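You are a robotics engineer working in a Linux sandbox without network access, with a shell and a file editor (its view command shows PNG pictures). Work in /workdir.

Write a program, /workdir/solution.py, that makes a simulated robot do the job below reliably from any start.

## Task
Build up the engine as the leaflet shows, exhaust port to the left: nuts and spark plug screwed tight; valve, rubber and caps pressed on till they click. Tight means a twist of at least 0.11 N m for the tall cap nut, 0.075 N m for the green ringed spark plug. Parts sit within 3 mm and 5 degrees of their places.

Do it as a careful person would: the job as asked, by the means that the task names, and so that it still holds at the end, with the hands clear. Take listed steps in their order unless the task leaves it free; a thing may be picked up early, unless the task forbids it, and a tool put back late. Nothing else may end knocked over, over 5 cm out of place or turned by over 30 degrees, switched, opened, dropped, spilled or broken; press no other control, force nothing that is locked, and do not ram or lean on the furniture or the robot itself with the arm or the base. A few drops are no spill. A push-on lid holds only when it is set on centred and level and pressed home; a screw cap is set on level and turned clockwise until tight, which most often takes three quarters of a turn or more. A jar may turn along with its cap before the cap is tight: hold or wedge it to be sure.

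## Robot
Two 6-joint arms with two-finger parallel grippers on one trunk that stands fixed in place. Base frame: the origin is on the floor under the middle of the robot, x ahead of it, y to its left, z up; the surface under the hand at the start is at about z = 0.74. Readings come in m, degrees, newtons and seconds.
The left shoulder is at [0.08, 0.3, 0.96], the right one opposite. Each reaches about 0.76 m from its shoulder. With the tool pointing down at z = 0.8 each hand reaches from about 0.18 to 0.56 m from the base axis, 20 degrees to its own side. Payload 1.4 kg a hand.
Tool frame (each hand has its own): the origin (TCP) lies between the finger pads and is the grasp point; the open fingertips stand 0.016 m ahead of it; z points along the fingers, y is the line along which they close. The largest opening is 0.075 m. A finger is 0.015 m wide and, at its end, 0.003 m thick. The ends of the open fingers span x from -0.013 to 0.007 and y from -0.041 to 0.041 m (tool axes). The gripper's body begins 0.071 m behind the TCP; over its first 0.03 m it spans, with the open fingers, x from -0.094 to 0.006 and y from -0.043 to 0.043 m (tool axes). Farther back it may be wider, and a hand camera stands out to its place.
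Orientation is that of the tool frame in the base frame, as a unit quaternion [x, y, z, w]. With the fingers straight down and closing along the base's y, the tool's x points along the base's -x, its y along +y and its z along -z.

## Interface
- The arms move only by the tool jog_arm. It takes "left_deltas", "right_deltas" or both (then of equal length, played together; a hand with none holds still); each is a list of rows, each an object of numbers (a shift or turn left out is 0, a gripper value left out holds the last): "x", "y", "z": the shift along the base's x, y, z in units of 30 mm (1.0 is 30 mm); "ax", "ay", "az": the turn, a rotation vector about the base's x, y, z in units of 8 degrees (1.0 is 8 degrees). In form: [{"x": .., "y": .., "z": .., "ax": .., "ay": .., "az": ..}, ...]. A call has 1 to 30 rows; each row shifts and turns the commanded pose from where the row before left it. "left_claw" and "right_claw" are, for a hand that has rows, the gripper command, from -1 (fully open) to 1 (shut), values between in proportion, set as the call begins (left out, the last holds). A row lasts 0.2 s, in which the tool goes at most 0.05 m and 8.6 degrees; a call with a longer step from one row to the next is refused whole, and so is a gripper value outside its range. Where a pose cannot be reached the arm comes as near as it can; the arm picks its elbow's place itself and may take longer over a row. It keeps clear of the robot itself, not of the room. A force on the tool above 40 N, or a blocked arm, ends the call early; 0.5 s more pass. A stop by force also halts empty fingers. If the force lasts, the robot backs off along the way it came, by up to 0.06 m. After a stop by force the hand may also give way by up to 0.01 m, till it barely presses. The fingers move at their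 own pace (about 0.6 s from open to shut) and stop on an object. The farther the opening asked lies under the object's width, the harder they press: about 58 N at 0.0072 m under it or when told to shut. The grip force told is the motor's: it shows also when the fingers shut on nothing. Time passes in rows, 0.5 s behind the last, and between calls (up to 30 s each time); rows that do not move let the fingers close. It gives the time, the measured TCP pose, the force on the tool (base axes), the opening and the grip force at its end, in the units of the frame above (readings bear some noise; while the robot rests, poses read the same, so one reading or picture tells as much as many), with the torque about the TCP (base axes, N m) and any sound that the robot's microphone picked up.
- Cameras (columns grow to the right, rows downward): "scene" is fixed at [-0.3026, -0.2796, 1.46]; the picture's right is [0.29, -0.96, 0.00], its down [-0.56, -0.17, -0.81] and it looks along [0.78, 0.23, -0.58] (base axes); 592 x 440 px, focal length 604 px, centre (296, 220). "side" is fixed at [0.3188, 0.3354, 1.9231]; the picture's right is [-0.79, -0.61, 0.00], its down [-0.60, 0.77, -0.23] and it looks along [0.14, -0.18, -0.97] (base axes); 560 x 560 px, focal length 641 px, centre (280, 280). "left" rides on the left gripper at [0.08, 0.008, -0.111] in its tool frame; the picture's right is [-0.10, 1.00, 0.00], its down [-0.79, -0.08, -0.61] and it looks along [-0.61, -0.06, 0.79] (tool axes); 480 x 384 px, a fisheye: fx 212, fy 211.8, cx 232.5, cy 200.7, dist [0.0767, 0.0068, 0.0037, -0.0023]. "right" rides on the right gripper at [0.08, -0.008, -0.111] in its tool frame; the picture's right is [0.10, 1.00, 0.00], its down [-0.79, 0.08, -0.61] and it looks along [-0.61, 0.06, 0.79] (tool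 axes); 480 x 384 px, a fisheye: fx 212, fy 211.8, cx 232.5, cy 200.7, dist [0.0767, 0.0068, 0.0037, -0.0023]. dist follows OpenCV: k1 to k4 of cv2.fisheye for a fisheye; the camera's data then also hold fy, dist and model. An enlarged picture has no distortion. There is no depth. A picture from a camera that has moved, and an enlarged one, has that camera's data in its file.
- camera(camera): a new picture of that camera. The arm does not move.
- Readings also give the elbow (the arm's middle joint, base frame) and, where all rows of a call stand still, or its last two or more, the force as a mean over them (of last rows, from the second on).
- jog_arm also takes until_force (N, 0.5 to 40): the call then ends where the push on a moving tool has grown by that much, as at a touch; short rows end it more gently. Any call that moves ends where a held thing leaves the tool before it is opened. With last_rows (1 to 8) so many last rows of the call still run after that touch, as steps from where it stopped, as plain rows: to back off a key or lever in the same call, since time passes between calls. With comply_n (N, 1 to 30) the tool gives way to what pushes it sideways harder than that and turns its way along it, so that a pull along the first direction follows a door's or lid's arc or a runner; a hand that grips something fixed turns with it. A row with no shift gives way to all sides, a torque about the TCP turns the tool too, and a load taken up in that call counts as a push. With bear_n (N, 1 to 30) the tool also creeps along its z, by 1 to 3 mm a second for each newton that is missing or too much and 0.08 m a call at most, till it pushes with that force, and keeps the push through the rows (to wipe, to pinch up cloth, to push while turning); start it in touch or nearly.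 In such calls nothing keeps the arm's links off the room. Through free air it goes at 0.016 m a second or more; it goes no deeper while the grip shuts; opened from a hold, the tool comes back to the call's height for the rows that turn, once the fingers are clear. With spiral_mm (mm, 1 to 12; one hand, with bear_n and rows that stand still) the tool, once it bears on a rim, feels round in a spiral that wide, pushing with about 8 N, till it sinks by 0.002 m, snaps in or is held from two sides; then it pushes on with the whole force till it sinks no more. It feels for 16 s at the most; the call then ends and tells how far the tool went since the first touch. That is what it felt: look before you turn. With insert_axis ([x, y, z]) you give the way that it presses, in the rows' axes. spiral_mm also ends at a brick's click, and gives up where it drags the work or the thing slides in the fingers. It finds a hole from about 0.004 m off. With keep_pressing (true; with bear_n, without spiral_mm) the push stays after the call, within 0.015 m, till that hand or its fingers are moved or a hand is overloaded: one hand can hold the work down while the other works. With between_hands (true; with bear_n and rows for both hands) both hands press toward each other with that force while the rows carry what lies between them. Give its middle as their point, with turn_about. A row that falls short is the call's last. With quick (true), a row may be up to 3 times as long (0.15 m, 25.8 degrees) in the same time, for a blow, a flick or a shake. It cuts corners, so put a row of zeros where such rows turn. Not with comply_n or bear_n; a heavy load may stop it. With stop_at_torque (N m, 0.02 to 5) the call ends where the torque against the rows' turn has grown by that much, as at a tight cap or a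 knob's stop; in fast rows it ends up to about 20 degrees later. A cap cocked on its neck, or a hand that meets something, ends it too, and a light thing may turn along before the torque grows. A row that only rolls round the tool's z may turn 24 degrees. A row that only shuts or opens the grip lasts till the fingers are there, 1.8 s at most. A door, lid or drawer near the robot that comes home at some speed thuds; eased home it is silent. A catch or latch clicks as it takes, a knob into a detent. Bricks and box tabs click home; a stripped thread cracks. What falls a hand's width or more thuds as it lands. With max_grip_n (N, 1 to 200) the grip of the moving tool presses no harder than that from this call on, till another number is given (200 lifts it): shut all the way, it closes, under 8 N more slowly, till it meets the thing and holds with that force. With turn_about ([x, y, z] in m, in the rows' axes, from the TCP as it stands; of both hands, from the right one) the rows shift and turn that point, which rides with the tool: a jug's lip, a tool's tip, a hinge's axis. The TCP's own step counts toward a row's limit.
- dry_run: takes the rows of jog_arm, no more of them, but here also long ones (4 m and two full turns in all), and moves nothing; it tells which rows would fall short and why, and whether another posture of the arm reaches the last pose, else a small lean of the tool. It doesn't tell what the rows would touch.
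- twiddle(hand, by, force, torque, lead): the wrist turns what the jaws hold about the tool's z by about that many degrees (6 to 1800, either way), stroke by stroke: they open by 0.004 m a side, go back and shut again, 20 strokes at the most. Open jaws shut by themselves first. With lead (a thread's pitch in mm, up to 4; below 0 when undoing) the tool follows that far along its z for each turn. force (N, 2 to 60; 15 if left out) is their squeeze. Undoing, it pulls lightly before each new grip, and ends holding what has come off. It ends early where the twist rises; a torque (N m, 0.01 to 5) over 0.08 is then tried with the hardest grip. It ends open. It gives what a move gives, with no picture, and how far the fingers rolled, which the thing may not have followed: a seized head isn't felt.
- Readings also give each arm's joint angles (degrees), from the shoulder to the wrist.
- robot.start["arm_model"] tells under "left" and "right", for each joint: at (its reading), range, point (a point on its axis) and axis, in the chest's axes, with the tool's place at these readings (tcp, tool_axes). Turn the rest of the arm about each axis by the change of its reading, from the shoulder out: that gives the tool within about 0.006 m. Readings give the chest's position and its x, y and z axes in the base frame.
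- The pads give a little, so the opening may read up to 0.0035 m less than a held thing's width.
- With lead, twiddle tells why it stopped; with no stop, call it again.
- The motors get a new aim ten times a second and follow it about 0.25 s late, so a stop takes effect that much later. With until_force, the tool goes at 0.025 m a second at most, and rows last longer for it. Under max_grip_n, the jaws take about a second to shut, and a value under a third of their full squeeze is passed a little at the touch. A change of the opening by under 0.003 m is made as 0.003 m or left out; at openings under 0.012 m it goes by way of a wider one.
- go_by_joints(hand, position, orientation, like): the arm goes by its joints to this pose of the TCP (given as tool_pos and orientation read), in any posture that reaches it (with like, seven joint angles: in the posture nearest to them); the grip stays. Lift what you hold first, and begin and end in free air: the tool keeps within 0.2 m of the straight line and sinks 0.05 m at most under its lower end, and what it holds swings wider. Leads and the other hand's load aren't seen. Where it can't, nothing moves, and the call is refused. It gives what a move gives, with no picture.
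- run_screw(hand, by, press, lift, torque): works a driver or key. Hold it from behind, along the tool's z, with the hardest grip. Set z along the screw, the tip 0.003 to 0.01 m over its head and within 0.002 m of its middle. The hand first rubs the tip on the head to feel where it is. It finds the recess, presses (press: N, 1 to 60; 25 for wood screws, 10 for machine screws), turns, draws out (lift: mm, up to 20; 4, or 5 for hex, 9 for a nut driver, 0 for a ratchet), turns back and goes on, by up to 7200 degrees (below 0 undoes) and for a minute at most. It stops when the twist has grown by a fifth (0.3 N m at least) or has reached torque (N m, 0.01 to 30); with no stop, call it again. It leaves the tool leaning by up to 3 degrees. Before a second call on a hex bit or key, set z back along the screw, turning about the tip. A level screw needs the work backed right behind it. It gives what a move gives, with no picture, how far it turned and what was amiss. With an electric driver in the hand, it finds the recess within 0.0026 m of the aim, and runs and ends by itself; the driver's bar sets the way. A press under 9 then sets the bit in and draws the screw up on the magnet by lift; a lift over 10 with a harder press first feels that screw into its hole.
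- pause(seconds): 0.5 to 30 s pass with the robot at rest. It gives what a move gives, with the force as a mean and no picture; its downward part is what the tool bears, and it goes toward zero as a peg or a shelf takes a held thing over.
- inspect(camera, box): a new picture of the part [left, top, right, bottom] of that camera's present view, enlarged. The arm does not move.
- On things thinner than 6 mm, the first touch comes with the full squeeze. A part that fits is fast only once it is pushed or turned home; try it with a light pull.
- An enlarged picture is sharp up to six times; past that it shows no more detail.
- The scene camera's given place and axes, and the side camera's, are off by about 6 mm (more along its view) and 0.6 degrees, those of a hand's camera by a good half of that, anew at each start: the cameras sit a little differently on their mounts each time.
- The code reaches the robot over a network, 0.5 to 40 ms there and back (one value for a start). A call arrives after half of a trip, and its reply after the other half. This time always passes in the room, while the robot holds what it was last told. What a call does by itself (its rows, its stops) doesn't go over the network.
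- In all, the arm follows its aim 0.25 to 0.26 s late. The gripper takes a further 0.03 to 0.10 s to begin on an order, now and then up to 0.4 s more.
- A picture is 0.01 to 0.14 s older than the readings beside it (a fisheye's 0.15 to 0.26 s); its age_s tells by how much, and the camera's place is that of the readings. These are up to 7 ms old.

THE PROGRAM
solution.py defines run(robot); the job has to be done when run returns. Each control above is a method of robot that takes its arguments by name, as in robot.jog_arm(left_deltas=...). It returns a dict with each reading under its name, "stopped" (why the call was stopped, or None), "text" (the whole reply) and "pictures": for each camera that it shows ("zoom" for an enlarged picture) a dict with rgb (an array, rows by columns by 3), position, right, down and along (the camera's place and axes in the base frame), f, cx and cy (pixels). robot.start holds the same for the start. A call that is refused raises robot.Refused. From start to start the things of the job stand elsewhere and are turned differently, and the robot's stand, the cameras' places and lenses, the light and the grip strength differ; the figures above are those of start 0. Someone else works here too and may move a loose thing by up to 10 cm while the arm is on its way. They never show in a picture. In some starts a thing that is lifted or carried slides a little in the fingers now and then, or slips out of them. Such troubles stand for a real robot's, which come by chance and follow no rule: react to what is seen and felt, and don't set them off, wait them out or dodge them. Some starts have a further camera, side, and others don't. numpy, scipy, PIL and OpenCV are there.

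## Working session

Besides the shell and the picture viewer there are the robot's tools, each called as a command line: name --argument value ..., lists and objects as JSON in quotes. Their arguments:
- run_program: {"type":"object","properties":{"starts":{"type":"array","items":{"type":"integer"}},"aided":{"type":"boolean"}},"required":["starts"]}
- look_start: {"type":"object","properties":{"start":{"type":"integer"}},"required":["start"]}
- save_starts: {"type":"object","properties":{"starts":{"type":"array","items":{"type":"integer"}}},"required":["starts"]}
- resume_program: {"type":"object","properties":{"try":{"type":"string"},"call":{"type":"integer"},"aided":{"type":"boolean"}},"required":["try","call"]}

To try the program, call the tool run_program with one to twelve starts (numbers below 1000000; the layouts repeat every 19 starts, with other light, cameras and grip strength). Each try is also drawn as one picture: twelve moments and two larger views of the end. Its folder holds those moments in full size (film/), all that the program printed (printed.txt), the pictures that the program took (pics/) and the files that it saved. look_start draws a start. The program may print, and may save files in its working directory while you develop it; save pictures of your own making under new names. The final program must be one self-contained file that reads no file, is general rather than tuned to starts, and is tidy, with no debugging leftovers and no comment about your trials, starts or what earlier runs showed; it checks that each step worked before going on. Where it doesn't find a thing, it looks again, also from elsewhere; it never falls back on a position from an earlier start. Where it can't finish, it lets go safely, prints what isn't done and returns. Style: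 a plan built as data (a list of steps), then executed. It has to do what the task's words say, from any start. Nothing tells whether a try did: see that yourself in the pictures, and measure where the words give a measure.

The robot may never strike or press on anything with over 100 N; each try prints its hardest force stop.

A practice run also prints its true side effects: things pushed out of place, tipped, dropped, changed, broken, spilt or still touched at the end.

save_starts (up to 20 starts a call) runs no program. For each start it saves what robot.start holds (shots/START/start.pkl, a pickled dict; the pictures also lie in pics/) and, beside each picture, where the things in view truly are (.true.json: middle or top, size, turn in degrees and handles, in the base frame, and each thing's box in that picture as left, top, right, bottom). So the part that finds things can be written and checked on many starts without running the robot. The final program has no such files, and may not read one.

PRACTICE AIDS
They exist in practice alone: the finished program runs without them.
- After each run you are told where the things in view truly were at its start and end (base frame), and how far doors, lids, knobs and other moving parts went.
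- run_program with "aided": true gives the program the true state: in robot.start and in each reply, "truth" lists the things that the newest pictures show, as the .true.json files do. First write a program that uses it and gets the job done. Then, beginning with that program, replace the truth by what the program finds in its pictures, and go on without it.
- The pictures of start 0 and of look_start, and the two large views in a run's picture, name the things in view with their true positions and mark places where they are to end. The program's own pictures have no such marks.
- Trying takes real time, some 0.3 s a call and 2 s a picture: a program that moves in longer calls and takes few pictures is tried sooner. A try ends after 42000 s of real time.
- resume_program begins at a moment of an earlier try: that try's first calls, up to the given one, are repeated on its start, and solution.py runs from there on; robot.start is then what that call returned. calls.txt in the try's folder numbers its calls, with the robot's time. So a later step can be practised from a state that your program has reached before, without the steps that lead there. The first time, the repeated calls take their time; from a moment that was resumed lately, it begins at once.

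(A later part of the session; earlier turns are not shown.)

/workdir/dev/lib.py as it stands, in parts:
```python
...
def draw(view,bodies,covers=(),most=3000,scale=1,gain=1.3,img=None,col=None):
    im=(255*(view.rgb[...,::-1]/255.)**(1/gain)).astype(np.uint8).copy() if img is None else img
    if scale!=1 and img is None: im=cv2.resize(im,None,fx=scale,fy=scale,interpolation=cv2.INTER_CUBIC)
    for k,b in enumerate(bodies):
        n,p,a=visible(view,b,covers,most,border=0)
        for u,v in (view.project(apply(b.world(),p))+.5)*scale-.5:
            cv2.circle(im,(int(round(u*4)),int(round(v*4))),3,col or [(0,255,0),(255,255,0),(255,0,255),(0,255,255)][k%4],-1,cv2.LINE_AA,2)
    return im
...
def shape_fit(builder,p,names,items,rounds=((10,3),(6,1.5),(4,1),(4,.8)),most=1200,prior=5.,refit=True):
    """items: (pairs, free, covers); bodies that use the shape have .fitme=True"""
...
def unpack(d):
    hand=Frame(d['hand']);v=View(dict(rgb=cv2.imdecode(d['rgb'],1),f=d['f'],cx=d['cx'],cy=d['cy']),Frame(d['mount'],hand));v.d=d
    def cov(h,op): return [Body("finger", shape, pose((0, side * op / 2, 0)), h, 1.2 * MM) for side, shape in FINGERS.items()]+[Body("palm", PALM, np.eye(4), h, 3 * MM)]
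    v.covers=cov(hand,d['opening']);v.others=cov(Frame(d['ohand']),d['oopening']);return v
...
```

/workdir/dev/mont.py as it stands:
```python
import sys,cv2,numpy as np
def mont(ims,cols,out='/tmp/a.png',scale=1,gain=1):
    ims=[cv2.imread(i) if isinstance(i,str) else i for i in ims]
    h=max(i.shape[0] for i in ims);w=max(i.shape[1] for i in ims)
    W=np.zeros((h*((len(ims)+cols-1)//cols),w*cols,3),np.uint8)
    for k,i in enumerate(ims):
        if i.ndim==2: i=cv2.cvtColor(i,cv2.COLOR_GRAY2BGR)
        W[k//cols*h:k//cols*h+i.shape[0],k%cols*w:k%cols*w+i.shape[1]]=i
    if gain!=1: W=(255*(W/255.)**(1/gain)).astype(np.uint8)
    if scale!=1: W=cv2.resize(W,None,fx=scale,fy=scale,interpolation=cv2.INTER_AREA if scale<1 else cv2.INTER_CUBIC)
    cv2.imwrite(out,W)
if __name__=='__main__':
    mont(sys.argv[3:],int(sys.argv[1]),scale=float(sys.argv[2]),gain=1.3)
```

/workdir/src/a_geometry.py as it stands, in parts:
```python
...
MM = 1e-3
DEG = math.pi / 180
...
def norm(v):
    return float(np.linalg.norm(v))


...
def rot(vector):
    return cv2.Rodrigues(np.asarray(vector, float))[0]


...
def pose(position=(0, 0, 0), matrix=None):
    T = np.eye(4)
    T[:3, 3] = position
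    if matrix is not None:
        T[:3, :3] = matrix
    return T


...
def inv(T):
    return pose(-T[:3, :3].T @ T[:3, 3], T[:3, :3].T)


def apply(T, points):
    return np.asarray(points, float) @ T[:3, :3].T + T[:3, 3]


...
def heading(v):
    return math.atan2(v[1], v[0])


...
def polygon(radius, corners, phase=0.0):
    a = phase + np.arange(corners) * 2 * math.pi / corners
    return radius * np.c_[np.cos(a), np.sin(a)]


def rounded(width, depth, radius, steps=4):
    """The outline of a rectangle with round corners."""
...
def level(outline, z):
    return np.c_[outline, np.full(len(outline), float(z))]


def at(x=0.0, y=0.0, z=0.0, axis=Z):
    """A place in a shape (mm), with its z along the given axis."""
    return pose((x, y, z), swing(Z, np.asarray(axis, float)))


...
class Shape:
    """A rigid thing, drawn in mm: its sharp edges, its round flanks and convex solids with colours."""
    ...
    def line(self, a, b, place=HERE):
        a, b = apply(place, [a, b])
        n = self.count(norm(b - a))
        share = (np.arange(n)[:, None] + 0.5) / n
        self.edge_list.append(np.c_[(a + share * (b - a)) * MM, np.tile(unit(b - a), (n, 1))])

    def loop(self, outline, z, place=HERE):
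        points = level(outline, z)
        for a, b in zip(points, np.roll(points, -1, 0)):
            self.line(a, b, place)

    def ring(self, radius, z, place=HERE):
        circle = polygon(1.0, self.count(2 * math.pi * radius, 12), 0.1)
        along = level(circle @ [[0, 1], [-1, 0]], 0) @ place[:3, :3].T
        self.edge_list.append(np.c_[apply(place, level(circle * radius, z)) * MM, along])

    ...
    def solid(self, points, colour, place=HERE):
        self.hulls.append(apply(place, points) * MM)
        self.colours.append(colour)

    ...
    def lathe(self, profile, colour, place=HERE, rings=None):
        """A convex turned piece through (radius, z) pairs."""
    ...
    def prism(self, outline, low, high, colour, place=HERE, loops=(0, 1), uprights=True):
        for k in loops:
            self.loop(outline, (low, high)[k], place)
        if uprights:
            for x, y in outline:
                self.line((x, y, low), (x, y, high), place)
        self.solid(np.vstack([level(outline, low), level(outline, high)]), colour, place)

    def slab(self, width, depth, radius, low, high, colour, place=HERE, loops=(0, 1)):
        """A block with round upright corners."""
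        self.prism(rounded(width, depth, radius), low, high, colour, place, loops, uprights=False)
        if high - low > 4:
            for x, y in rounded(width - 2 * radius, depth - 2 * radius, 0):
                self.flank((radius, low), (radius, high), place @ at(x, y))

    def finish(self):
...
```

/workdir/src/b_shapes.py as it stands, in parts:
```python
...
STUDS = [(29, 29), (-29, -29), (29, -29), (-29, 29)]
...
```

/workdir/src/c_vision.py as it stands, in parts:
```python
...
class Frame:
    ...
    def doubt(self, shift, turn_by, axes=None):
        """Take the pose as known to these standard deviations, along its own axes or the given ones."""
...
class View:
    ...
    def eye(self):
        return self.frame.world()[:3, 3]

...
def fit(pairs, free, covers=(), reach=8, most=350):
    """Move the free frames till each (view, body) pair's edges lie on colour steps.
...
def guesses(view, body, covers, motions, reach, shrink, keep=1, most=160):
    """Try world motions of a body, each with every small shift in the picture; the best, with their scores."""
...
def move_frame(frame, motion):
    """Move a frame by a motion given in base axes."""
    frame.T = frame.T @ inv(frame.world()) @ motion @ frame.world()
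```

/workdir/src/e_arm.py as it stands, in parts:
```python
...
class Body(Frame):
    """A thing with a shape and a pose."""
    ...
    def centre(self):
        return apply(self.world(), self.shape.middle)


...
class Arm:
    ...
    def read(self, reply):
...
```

View /tmp/a.png

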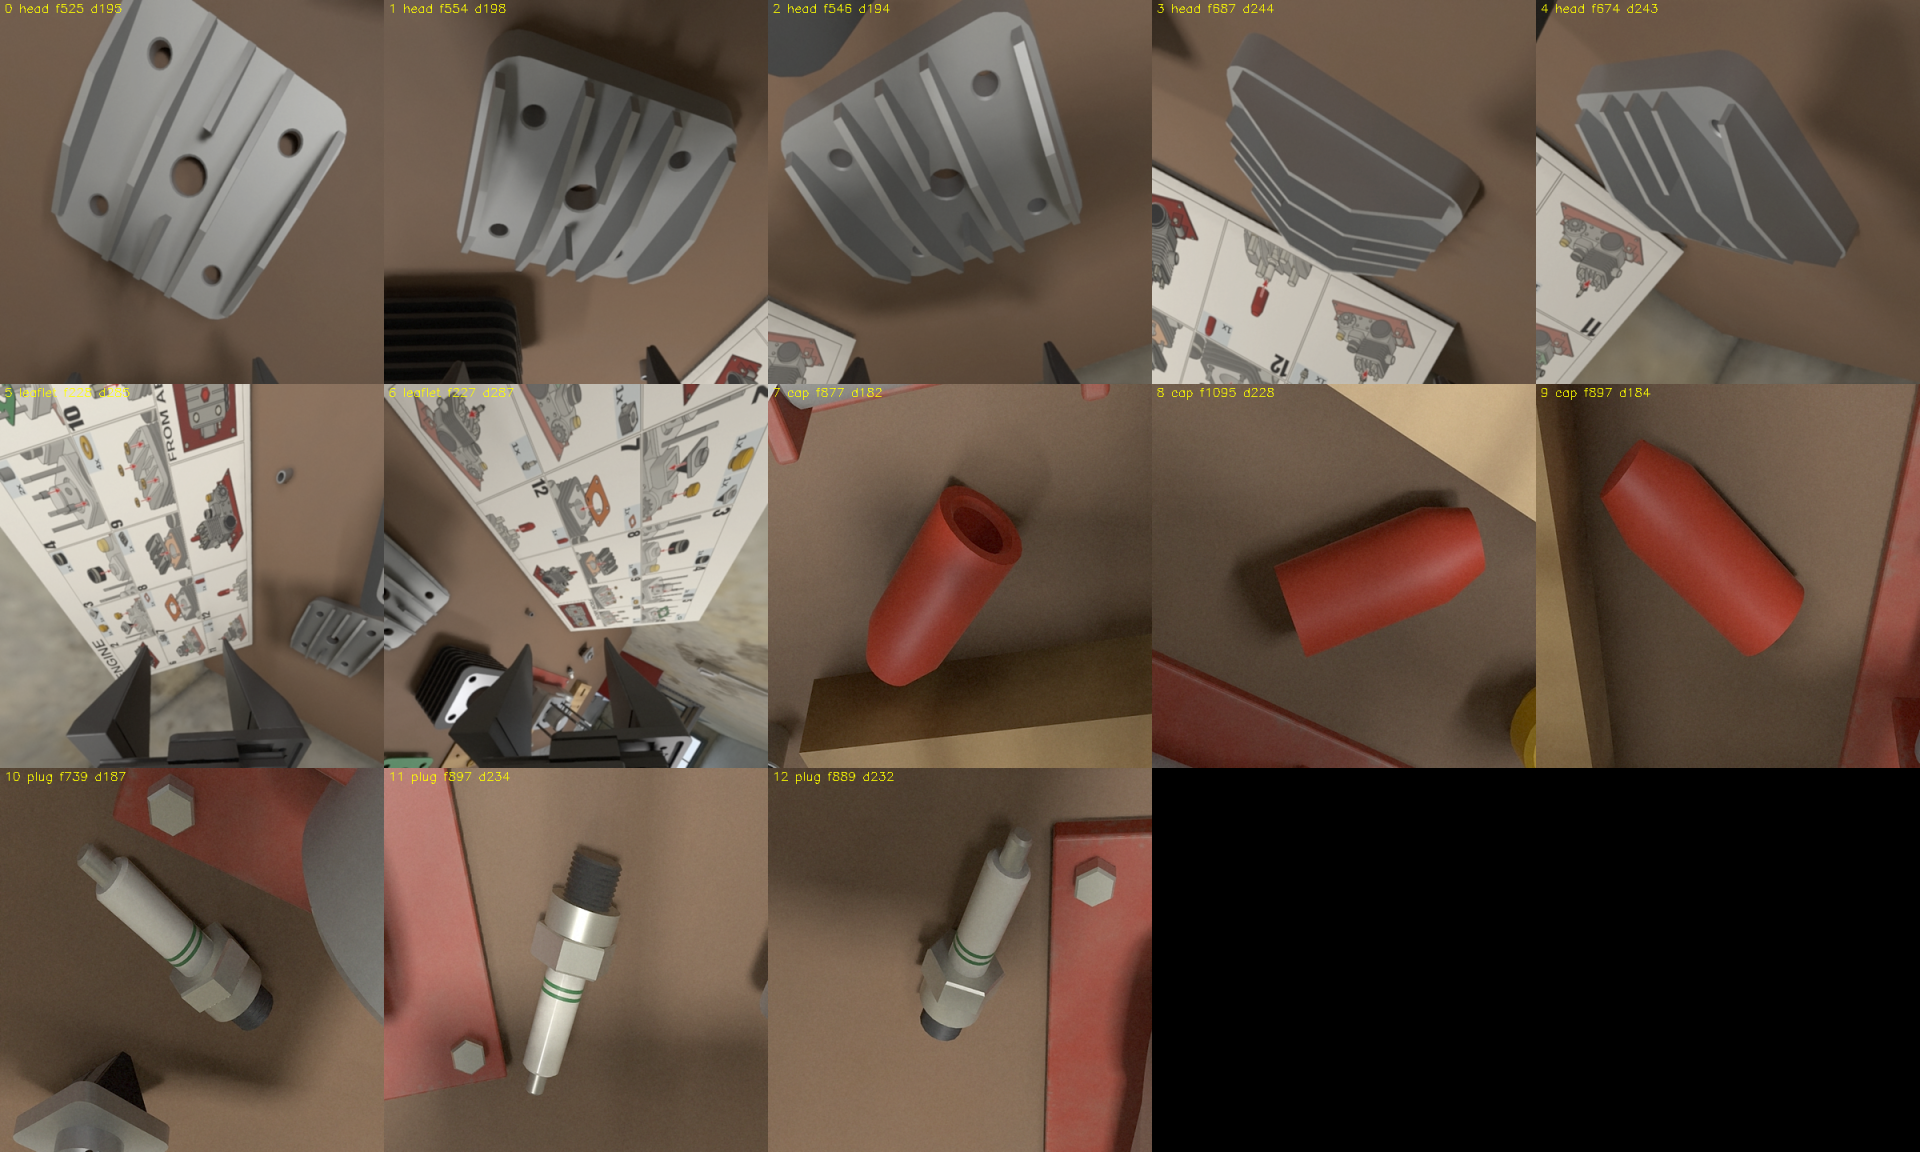

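```bash
cd /workdir/dev; export OMP_NUM_THREADS=1 OPENBLAS_NUM_THREADS=1; cat > parts1.py <<'EOF'
from lib import *
from types import SimpleNamespace as NS
D=pickle.load(open('../runs/015_start9/data.pkl','rb'));D2=pickle.load(open('../runs/016_start9/data.pkl','rb'))
ALL=D['views']+D2['views'];E=D['engine']
def hexagon(af): return polygon(af/3**.5,6)
def oil(p):
    p=NS(**p);s=Shape(1.);s.lathe([(p.r0,0),(p.r1,p.z1),(p.r1,p.z4)],'y',rings=(1,));s.lathe([(p.r2,p.z2),(p.r2,p.z3)],'k')
    s.lathe([(p.R,p.z4),(p.R,p.z5),(p.R2,p.h)],'y');return s.finish()
def rubber(p):
    p=NS(**p);s=Shape(1.);s.lathe([(p.R,0),(p.R,p.z3),(p.R2,p.h)],'k');s.lathe([(p.Rb,p.z1),(p.Rb,p.z2)],'g');s.ring(p.ri,p.h);return s.finish()
def valve(p):
    p=NS(**p);s=Shape(1.5);a=level(rounded(p.w0,p.d0,0),0);b=level(rounded(p.w1,p.d1,0),p.z1);s.solid(np.vstack([a,b]),'k');s.loop(a[:,:2],0)
    for u,v in zip(a,b): s.line(u,v)
    s.slab(p.W,p.D,p.r,p.z1,p.z2,'g');s.lathe([(p.R,p.z2),(p.R,p.z3),(p.R2,p.h)],'g');s.ring(p.ri,p.h);return s.finish()
def plug(p):
    p=NS(**p);s=Shape(1.);s.lathe([(p.r0,0),(p.r0,p.z1)],'k');s.lathe([(p.r1,p.z1),(p.r1,p.z2)],'g');s.prism(hexagon(p.af),p.z2,p.z3,'g')
    s.lathe([(p.r2,p.z3),(p.r2,p.z4),(p.r2b,p.z5)],'w');s.lathe([(p.r3,p.z5),(p.r3,p.h)],'g')
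    for k in range(4): s.ring(p.r2+.05,p.g0+p.gw*(k%2)+p.gs*(k//2))
    return s.finish()
def cap(p):
    p=NS(**p);s=Shape(1.);s.lathe([(p.R,0),(p.R,p.z1),(p.R2,p.h)],'r',rings=(0,2));s.ring(p.ri,0);s.ring(p.ri2,p.z2*.01);return s.finish()
def nut(p):
    p=NS(**p);s=Shape(.8);s.prism(hexagon(p.af),0,p.z1,'g');s.solid(np.vstack([level(hexagon(p.af),p.z1),level(hexagon(p.af2),p.h)]),'g');s.loop(hexagon(p.af2),p.h);s.ring(p.ri,0);return s.finish()
def dowel(p):
    p=NS(**p);s=Shape(.8);s.lathe([(p.R2,0),(p.R,p.h-p.z1),(p.R,p.z1),(p.R2,p.h)],'g',rings=(1,2,3));s.ring(p.ri,p.h);return s.finish()
def washer(p):
    p=NS(**p);s=Shape(.8);s.lathe([(p.R,0),(p.R,p.h)],'g');s.ring(p.ri,p.h);return s.finish()
def gasket(p):
    p=NS(**p);s=Shape(2);s.slab(p.W,p.W,p.r,0,p.h,'g',loops=(0,1));s.ring(p.ri,p.h)
    for k,(x,y) in enumerate(STUDS): s.ring(p.ra if k<2 else p.rb,p.h,at(x/29*p.s,y/29*p.s))
    return s.finish()
def barrel(p):
    p=NS(**p);s=Shape(2.5)
    for k in range(7): s.slab(p.W,p.W,p.r,p.f0+k*p.fs,p.f0+k*p.fs+p.ft,'k')
    s.slab(p.w,p.w,p.r2,0,p.h,'k',loops=(1,));s.ring(p.ri,p.h)
    for k,(x,y) in enumerate(STUDS): s.ring(p.ra,p.h,at(x,y))
    s.lathe([(p.se,38),(p.se,p.sl)],'g',at(0,0,p.sz,-X),rings=(1,));s.ring(p.si,p.sl,at(0,0,p.sz,-X));return s.finish()
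def head(p):
    p=NS(**p);s=Shape(2);s.slab(p.W,p.W,p.r,0,p.z1,'g');s.ring(p.ri,p.z1)
    for x,y in STUDS: s.ring(p.ra,p.z1,at(x,y))
    side=pose(matrix=np.c_[Y,Z,X])
    def fin(x,pts):
        o=np.array(pts);s.prism(o,x-p.t/2,x+p.t/2,'g',side)
    for sg in (1,-1):
        fin(sg*p.x1,[(-p.l1,p.z1),(p.l1,p.z1),(p.l1,p.e),(p.m1,p.h),(-p.m1,p.h),(-p.l1,p.e)])
        fin(sg*p.x2,[(-p.l2,p.z1),(p.l2,p.z1),(p.l2,p.e),(p.m2,p.h),(-p.m2,p.h),(-p.l2,p.e)])
        fin(0,[(sg*p.n0,p.z1),(sg*p.l1,p.z1),(sg*p.l1,p.e),(sg*p.m0,p.h0),(sg*p.n0,p.h0)])
    return s.finish()
def block(p):
    p=NS(**p);s=Shape(4);s.prism(rounded(p.W,p.D,0),0,p.h,'w');s.loop(rounded(p.w,p.d,0),p.h,at(p.x0,p.y0));s.ring(p.r1,p.h,at(p.x1,p.y1));s.ring(p.r2,p.h,at(p.x2,p.y2));return s.finish()
def lying(c,yaw,mid,roll=0): return pose(c,rot(Z*yaw*DEG)@rot(Y*90*DEG)@rot(Z*roll*DEG))@pose((0,0,-mid*MM))
def up(x,y,z,yaw=0): return pose((x,y,z),rot(Z*yaw*DEG))
def run(name,B,p,Ts,fixed=(),views=None,flat=True,show=True,reach=30,zsd=.3):
    V=[unpack(d) for d in ALL if d['name']==name] if views is None else [unpack(ALL[k]) for k in views]
    best=None
    for T in Ts:
        b=Body(name,B(p),T);b.fitme=1
        b.doubt((.02,.02,zsd*MM),(.002,.002,.5),np.eye(3))
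        for v in V: v.frame.parent.T=v.d['hand'].copy()
        fit([(v,b) for v in V],[b],reach=reach);m=np.mean([a for a,n in fit([(v,b) for v in V],[b],reach=16) if n])
        if best is None or m>best[0]: best=m,b
    b=best[1];hs=[v.frame.parent.doubt(.7*MM,.12*DEG) for v in V]
    p=shape_fit(B,p,[k for k in p if k not in fixed],[([(v,b) for v in V],[b]+hs,[])],rounds=((20,6),(14,4),(10,3),(6,1.5),(4,1),(4,.8)),prior=1.5)
    print('   ',name,'m0 %.2f'%best[0],'pos',b.T[:3,3]*1000,'eng',(inv(E)@b.T)[:3,3]*1000,'yaw %.1f'%(heading(b.T[:3,0])/DEG),[round(a,2) for a,n in fit([(v,b) for v in V],[b])])
    return [draw(v,[b],most=500) for v in V],p,b
if __name__=='__main__':
    e=lambda x,y,z=0: apply(E,np.array([x,y,z])*MM)
    ims=[]
    ims+=run('oil',oil,dict(r0=6.5,r1=7.7,z1=1.2,r2=8,z2=4,z3=7,z4=12,R=14,z5=26,R2=12,h=28),[up(*e(225+i,-82+j)) for i in (-4,0,4) for j in (-4,0,4)],('r0','z1'))[0][:3]
    ims+=run('rubber',rubber,dict(R=17.5,z3=28.5,R2=16.5,h=30,Rb=17.9,z1=18,z2=25,ri=13),[up(*e(335+i,-142+j)) for i in (-4,0,4) for j in (-4,0,4)])[0][:3]
    ims+=run('valve',valve,dict(w0=4,d0=34,w1=26,d1=34,z1=26,W=44,D=48,r=6,z2=34,R=13,z3=43,R2=12,h=44,ri=9),[up(*e(168,195),a) for a in range(0,180,10)])[0][:4]
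    ims+=run('plug',plug,dict(r0=7,z1=12,r1=10,z2=22,af=21,z3=32,r2=6,z4=60,r2b=5,z5=61,r3=3,h=69,g0=36,gw=1.2,gs=2.6),[lying((.586,-.253,.7505),a,34.5,30) for a in (-114,66,-24,156)],flat=False)[0][:2]
    ims+=run('cap',cap,dict(R=10.5,z1=36,R2=7.5,h=46,ri=7.5,ri2=6.3,z2=0),[lying((.474,-.322,.7505),a,23) for a in (-133,47,-43,137)],('z2',),views=[40,42,147,148,149])[0][1:3]
    ims+=run('nut',nut,dict(af=13,z1=24.5,af2=10.5,h=26,ri=4.2),[lying((.293,-.274,.7465),a,13,30) for a in (-171,9,-81,99)])[0][:3]
    ims+=run('dowel',dowel,dict(R=5,z1=15.4,R2=4.4,h=16,ri=3.6),[up(.408,-.37,.74)])[0][:3]
    mont(ims,5,scale=.8)
EOF
python3 parts1.py
```

```text
rms 0.62 r1=7.64, r2=7.96, z2=3.38, z3=6.31, z4=11.23, R=12.89, z5=24.37, R2=10.94, h=26.39
    oil m0 0.32 pos [ 403.74 -314.23  739.47] eng [220.75 -80.83  -0.53] yaw -0.4 [0.4, 0.81, 0.83, 0.84, 0.82]Traceback (most recent call last):
  File "/workdir/dev/parts1.py", line 70, in <module>
    ims+=run('rubber',rubber,dict(R=17.5,z3=28.5,R2=16.5,h=30,Rb=17.9,z1=18,z2=25,ri=13),[up(*e(335+i,-142+j)) for i in (-4,0,4) for j in (-4,0,4)])[0][:3]
         ~~~^^^^^^^^^^^^^^^^^^^^^^^^^^^^^^^^^^^^^^^^^^^^^^^^^^^^^^^^^^^^^^^^^^^^^^^^^^^^^^^^^^^^^^^^^^^^^^^^^^^^^^^^^^^^^^^^^^^^^^^^^^^^^^^^^^^^^^^^
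  File "/workdir/dev/parts1.py", line 63, in run
    p=shape_fit(B,p,[k for k in p if k not in fixed],[([(v,b) for v in V],[b]+hs,[])],rounds=((20,6),(14,4),(10,3),(6,1.5),(4,1),(4,.8)),prior=1.5)
  File "/workdir/dev/lib.py", line 32, in shape_fit
    S=F(p,True);alt=[F({**p,k:p[k]+.002}) for k in names];m=len(names)
                     ~^^^^^^^^^^^^^^^^^^^
  File "/workdir/dev/lib.py", line 26, in __call__
    try: return s.b(p)
                ~~~^^^
  File "/workdir/dev/parts1.py", line 10, in rubber
    p=NS(**p);s=Shape(1.);s.lathe([(p.R,0),(p.R,p.z3),(p.R2,p.h)],'k');s.lathe([(p.Rb,p.z1),(p.Rb,p.z2)],'g');s.ring(p.ri,p.h);return s.finish()
                                                                                                              ~~~~~~^^^^^^^^^^
  File "/workdir/src/a_geometry.py", line 160, in ring
    circle = polygon(1.0, self.count(2 * math.pi * radius, 12), 0.1)
                          ~~~~~~~~~~^^^^^^^^^^^^^^^^^^^^^^^^^^
  File "/workdir/dev/lib.py", line 24, in c
    def c(self,l,least=1): return next(it)
                                  ~~~~^^^^
StopIteration
```

View /tmp/a.png

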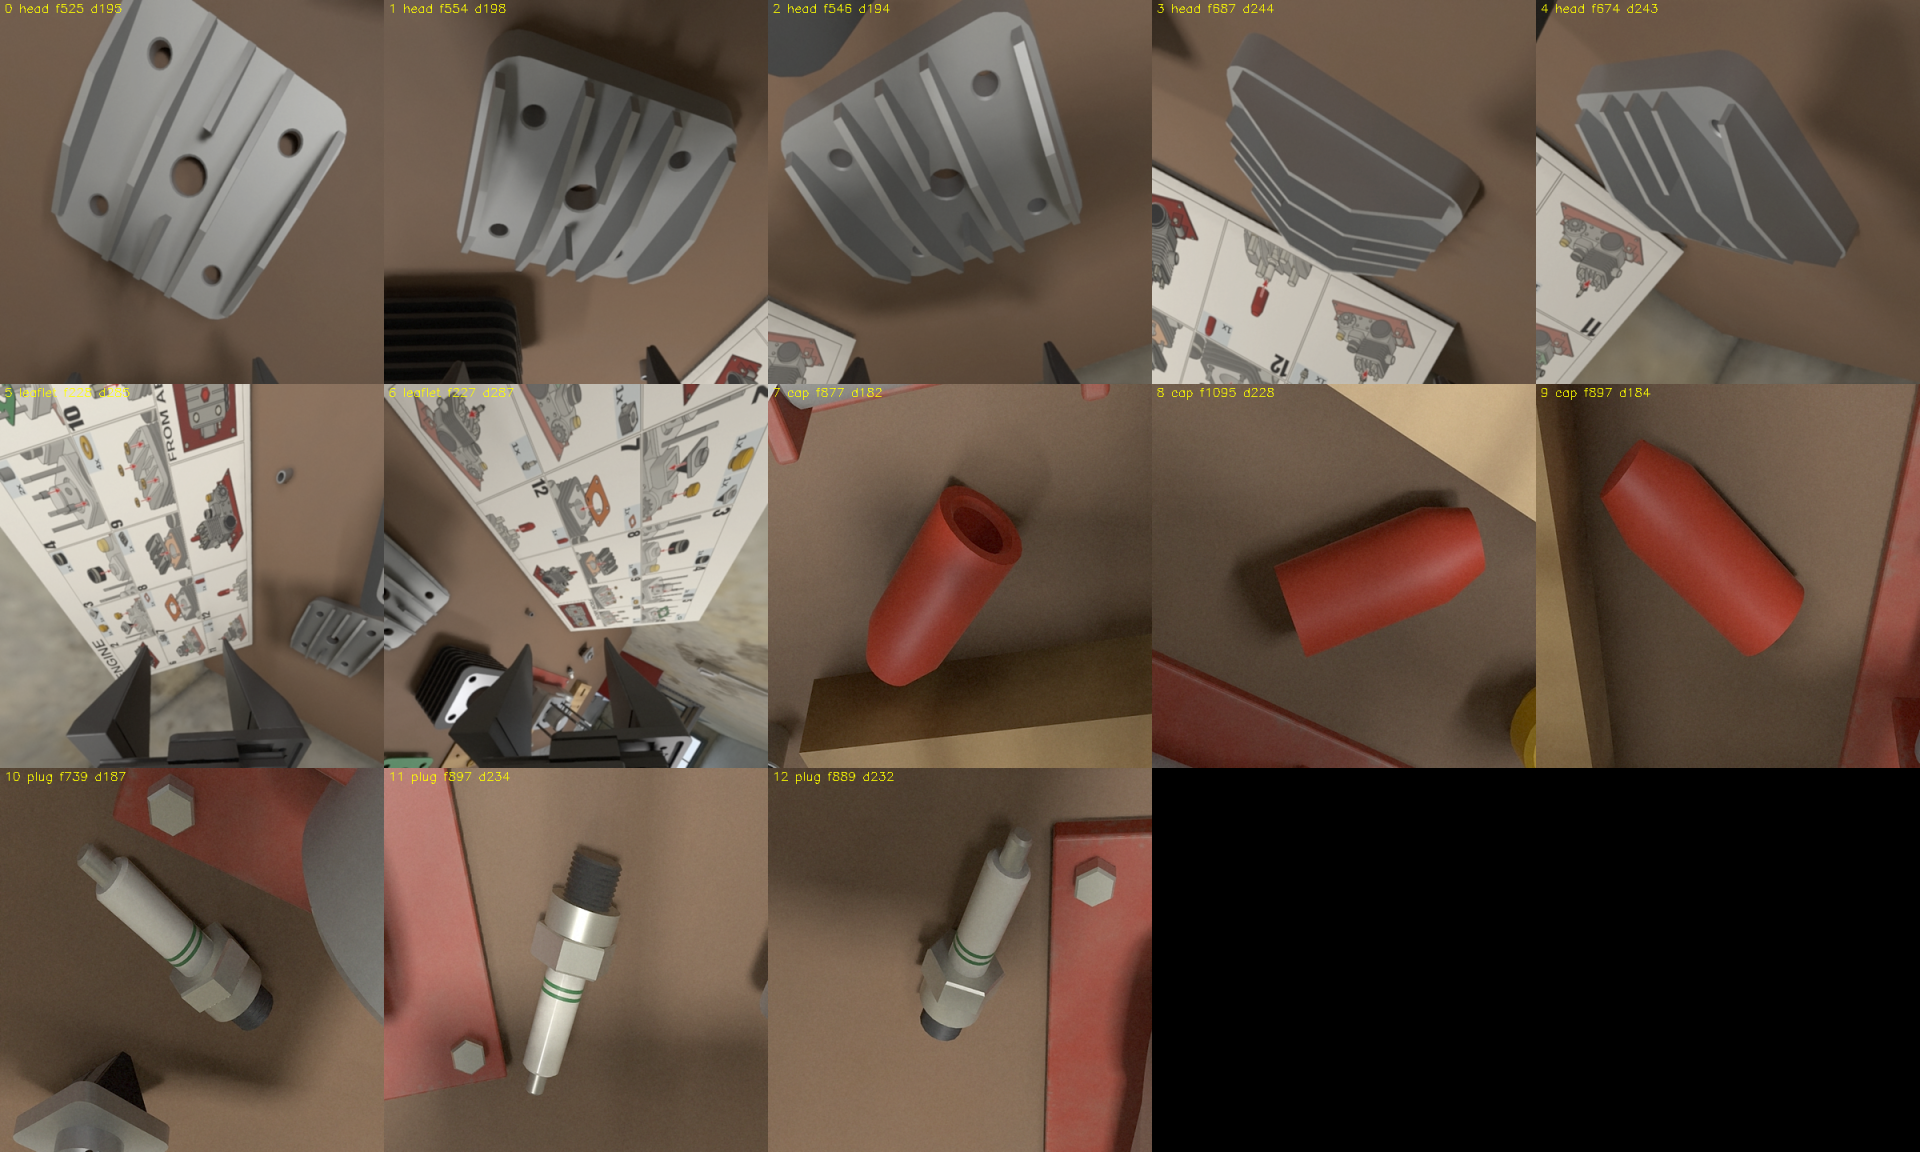

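```bash
cd /workdir/dev; export OMP_NUM_THREADS=1 OPENBLAS_NUM_THREADS=1; sed -i 's/> 1.5:/> 2.37:/' ../src/a_geometry.py
python3 - <<'EOF'
s=open('parts1.py').read()
a=s.index("    best=None");b=s.index("    p=shape_fit")
s=s[:a]+'''    best=None;S=B(p)
    for T in Ts:
        b=Body(name,S,T);b.fitme=1
        G=[guesses(v,b,[],[np.eye(4)],14,3)[0] for v in V];m=np.mean([g[0] for g in G])
        if best is None or m>best[0]: best=m,b,G
    b=best[1];hs=[v.frame.parent.doubt(1.*MM,.15*DEG) for v in V];b.doubt((.02,.02,zsd*MM),(.002,.002,.5),np.eye(3))
    for h,g in zip(hs,best[2]): move_frame(h,inv(g[1]))
'''+s[b:]
s=s.replace("((20,6),(14,4),(10,3),","((10,4),(10,4),(10,3),")
s=s.replace("[round(a,2) for a,n in fit([(v,b) for v in V],[b])])","[round(a,2) for a,n in fit([(v,b) for v in V],[b])],'hand err',[round(1000*norm(apply(h.T@inv(h.prior),b.centre())-b.centre()),1) for h in hs])")
s=s.replace("R=14,z5=26,R2=12,h=28","R=13,z5=24,R2=11,h=26").replace("z4=12","z4=11")
open('parts1.py','w').write(s)
EOF
python3 parts1.py
```

```text
rms 0.32 r1=8.01, r2=8.03, z2=1.22, z3=6.28, z4=10.23, R=12.96, z5=22.32, R2=10.95, h=24.31
    oil m0 0.57 pos [ 404.19 -314.88  740.11] eng [221.41 -80.37   0.11] yaw 1.0 [0.99, 0.95, 0.97, 0.98, 0.96] hand err [1.5, 0.9, 1.1, 1.1, 1.1]
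rms 0.43 R=18.05, z3=29.17, R2=16.99, h=30.12, Rb=18.39, z1=18.02, z2=25.36, ri=13.33
    rubber m0 0.60 pos [ 346.26 -422.41  740.09] eng [ 329.7  -136.86    0.09] yaw -2.0 [0.96, 0.94, 0.95, 0.95, 0.96] hand err [1.0, 0.5, 0.9, 0.8, 1.1]
rms 0.37 w0=4.11, d0=32.07, w1=29.93, d1=34.42, z1=26.03, W=44.02, D=48.02, r=6.03, z2=34.09, R=12.98, z3=43.15, R2=11.92, h=44.11, ri=8.90
    valve m0 0.31 pos [ 666.67 -261.88  739.96] eng [164.89 181.37  -0.04] yaw 66.6 [0.43, 0.97, 0.98, 0.98, 0.94] hand err [2.1, 1.1, 0.6, 1.2, 1.1]
rms 0.64 r0=6.65, z1=10.99, r1=9.96, z2=19.50, af=20.56, z3=28.55, r2=6.01, z4=57.88, r2b=5.24, z5=59.12, r3=3.01, h=67.03, g0=33.36, gw=1.12, gs=2.50
    plug m0 0.41 pos [ 595.91 -226.75  750.5 ] eng [130.71 110.15  10.5 ] yaw -25.1 [0.77, 0.83, 0.82, 0.82, 0.83, 0.83, 0.75, 0.79] hand err [1.3, 1.1, 1.0, 0.9, 1.2, 1.1, 1.3, 1.0]
rms 0.29 R=10.47, z1=35.90, R2=7.01, h=45.96, ri=7.86, ri2=7.78
    cap m0 0.52 pos [ 483.52 -310.77  750.62] eng [216.23  -1.1   10.62] yaw -133.3 [1.0, 0.99, 0.96, 0.73, 0.99] hand err [0.8, 1.0, 2.0, 1.2, 0.8]
rms 0.33 af=13.08, z1=24.83, af2=11.06, h=26.11, ri=4.43
    nut m0 0.51 pos [ 289.63 -289.24  746.68] eng [ 197.29 -195.26    6.68] yaw -171.3 [0.88, 0.95, 0.9, 0.96, 0.91] hand err [0.8, 1.6, 1.0, 1.1, 0.7]
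rms 0.34 R=4.98, z1=15.59, R2=4.49, h=16.12, ri=3.62
    dowel m0 0.50 pos [ 401.74 -373.86  740.06] eng [280.41 -82.03   0.06] yaw 4.7 [0.92, 0.94, 0.96, 0.97, 0.95] hand err [0.5, 1.7, 0.9, 0.5, 0.5]
```

View /tmp/a.png

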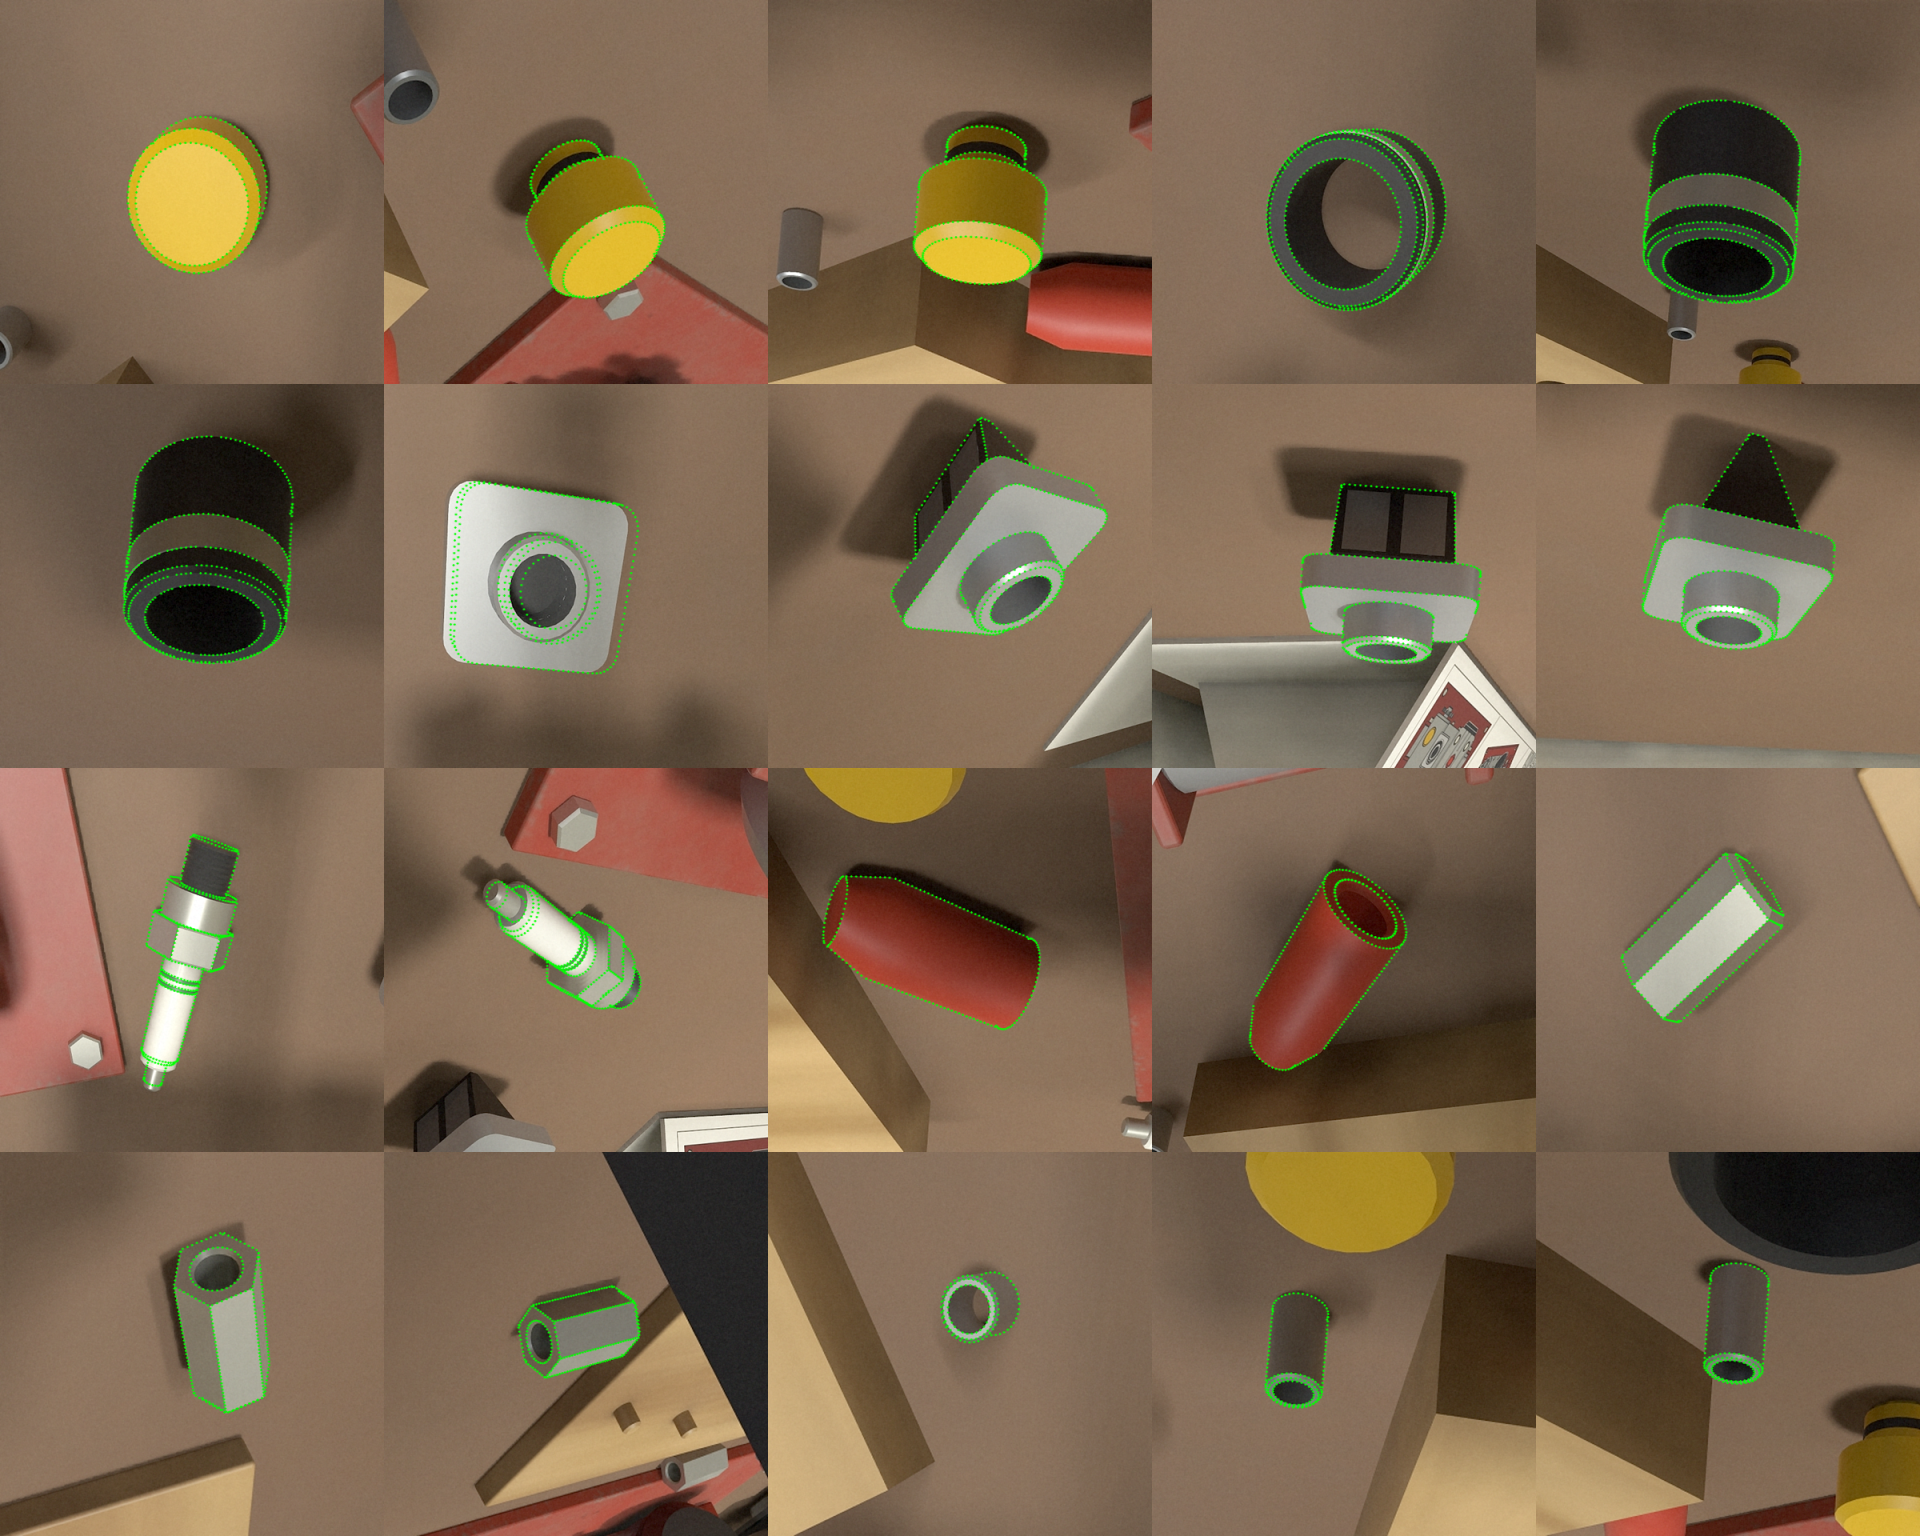

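```bash
cd /workdir/dev; export OMP_NUM_THREADS=1 OPENBLAS_NUM_THREADS=1; cat > parts2.py <<'EOF'
from parts1 import *
e=lambda x,y,z=0: apply(E,np.array([x,y,z])*MM)
def plug(p):
    p=NS(**p);s=Shape(1.);s.lathe([(p.r00,0),(p.r0,p.z0),(p.r0,p.z1)],'k',rings=(0,2));s.lathe([(p.r1,p.z1),(p.r1,p.z2)],'g');s.prism(hexagon(p.af),p.z2,p.z3,'g')
    s.solid(np.vstack([level(hexagon(p.af),p.z3),level(hexagon(p.af2),p.z3b)]),'g');s.loop(hexagon(p.af2),p.z3b)
    s.lathe([(p.r2,p.z3b),(p.r2,p.z4),(p.r2b,p.z5)],'w');s.lathe([(p.r3,p.z5),(p.r3,p.z6),(p.r4,p.h)],'g',rings=(0,2))
    for k in range(4): s.ring(p.r2+.05,p.g0+p.gw*(k%2)+p.gs*(k//2))
    return s.finish()
ims=[]
T=pose((.59591,-.22675,.7505),rot(Z*(-115.1)*DEG)@rot(Y*90*DEG)@rot(Z*30*DEG))@pose((0,0,-.001))
ims+=run('plug',plug,dict(r00=6,z0=1,r0=6.9,z1=12,r1=10,z2=20.5,af=20.8,z3=29.5,af2=19,z3b=30.5,r2=6,z4=59.5,r2b=5,z5=60.5,r3=3,z6=68,r4=2.4,h=69,g0=34.4,gw=1.2,gs=2.5),[T],('z0','z6'))[0][:2]
ims+=run('green',gasket,dict(W=86,r=12,h=1.5,ri=25,ra=5.6,rb=5.6,s=29),[up(.32,.125,.754,-105)],zsd=2)[0][:2]
ims+=run('copper',gasket,dict(W=80,r=11,h=1.5,ri=21,ra=4.3,rb=4.3,s=29),[up(.351,.241,.754,-105)],zsd=2)[0][:2]
ims+=run('barrel',barrel,dict(W=94,r=14,f0=10,fs=10,ft=3,w=76,r2=10,h=74,ri=22,ra=5,se=14,si=11,sl=68,sz=40),[up(.511,.103+d,.74,93) for d in (-.01,0,.01)])[0]
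ims+=run('head',head,dict(W=94,r=12,z1=12,ri=7.3,ra=4.8,t=3,x1=14,x2=43,l1=46,l2=40,e=16,m1=18,m2=16,h=32,n0=14,m0=18,h0=32),[up(.585,.24,.74,a) for a in (-15,75)],views=[140,141,142,143,144])[0]
ims+=run('peg',washer,dict(R=8,h=2.4,ri=3.8),[up(.305,-.127,.755)],zsd=2)[0][:1]
mont(ims,6,scale=.68)
EOF
python3 parts2.py
```

```text
rms 0.59 r00=4.61, r0=6.75, z1=12.23, r1=10.03, z2=20.19, af=20.47, z3=29.38, af2=19.78, z3b=29.24, r2=5.98, z4=60.60, r2b=5.03, z5=62.13, r3=3.02, r4=2.70, h=69.70, g0=34.12, gw=1.12, gs=2.50
    plug m0 0.42 pos [ 595.92 -226.59  750.58] eng [130.55 110.16  10.58] yaw -24.8 [0.87, 0.88, 0.88, 0.87, 0.89, 0.9, 0.88, 0.84] hand err [1.2, 0.8, 0.8, 0.9, 0.8, 1.2, 1.2, 0.2]
rms 0.22 W=85.49, r=11.87, h=1.42, ri=26.46, ra=5.34, rb=5.37, s=28.76
    green m0 0.56 pos [319.82 122.92 755.03] eng [-215.23 -170.6    15.03] yaw -105.9 [1.0, 1.0, 0.99, 0.99, 0.99] hand err [0.3, 0.6, 0.7, 0.3, 1.2]
rms 0.35 W=79.82, r=11.82, h=1.45, ri=22.00, ra=3.97, rb=3.96, s=28.88
    copper m0 0.56 pos [353.11 237.82 755.06] eng [-330.56 -138.85   15.06] yaw -105.8 [1.0, 0.99, 0.97, 0.98, 0.94] hand err [0.6, 0.6, 1.0, 0.8, 1.2]
rms 0.49 W=93.84, r=11.85, f0=11.19, fs=10.16, ft=2.97, w=76.08, r2=11.81, h=75.21, ri=21.16, ra=5.24, se=12.55, si=11.41, sl=68.10, sz=39.06
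    barrel m0 0.49 pos [510.41 107.98 739.96] eng [-202.85   20.18   -0.04] yaw 92.3 [0.98, 0.61, 0.92, 0.94, 0.85] hand err [1.6, 2.1, 1.1, 1.7, 0.9]
rms 0.66 W=94.52, r=12.03, z1=12.02, ri=7.64, ra=4.38, t=3.06, x1=15.22, x2=43.19, l1=46.31, l2=40.22, e=18.74, m1=14.79, m2=12.96, h=31.93, n0=17.08, m0=17.24, h0=30.38
    head m0 0.44 pos [588.59 234.98 740.58] eng [-330.88   96.64    0.58] yaw -15.7 [0.73, 0.73, 0.7, 0.95, 0.87] hand err [1.0, 1.6, 1.4, 1.9, 2.5]
rms 0.29 R=7.96, h=2.49, ri=3.91
    peg m0 0.55 pos [ 305.44 -125.79  756.34] eng [  33.65 -181.64   16.34] yaw 0.9 [0.98, 0.99, 0.99, 0.98, 0.99] hand err [1.5, 0.8, 0.2, 1.3, 0.3]
```

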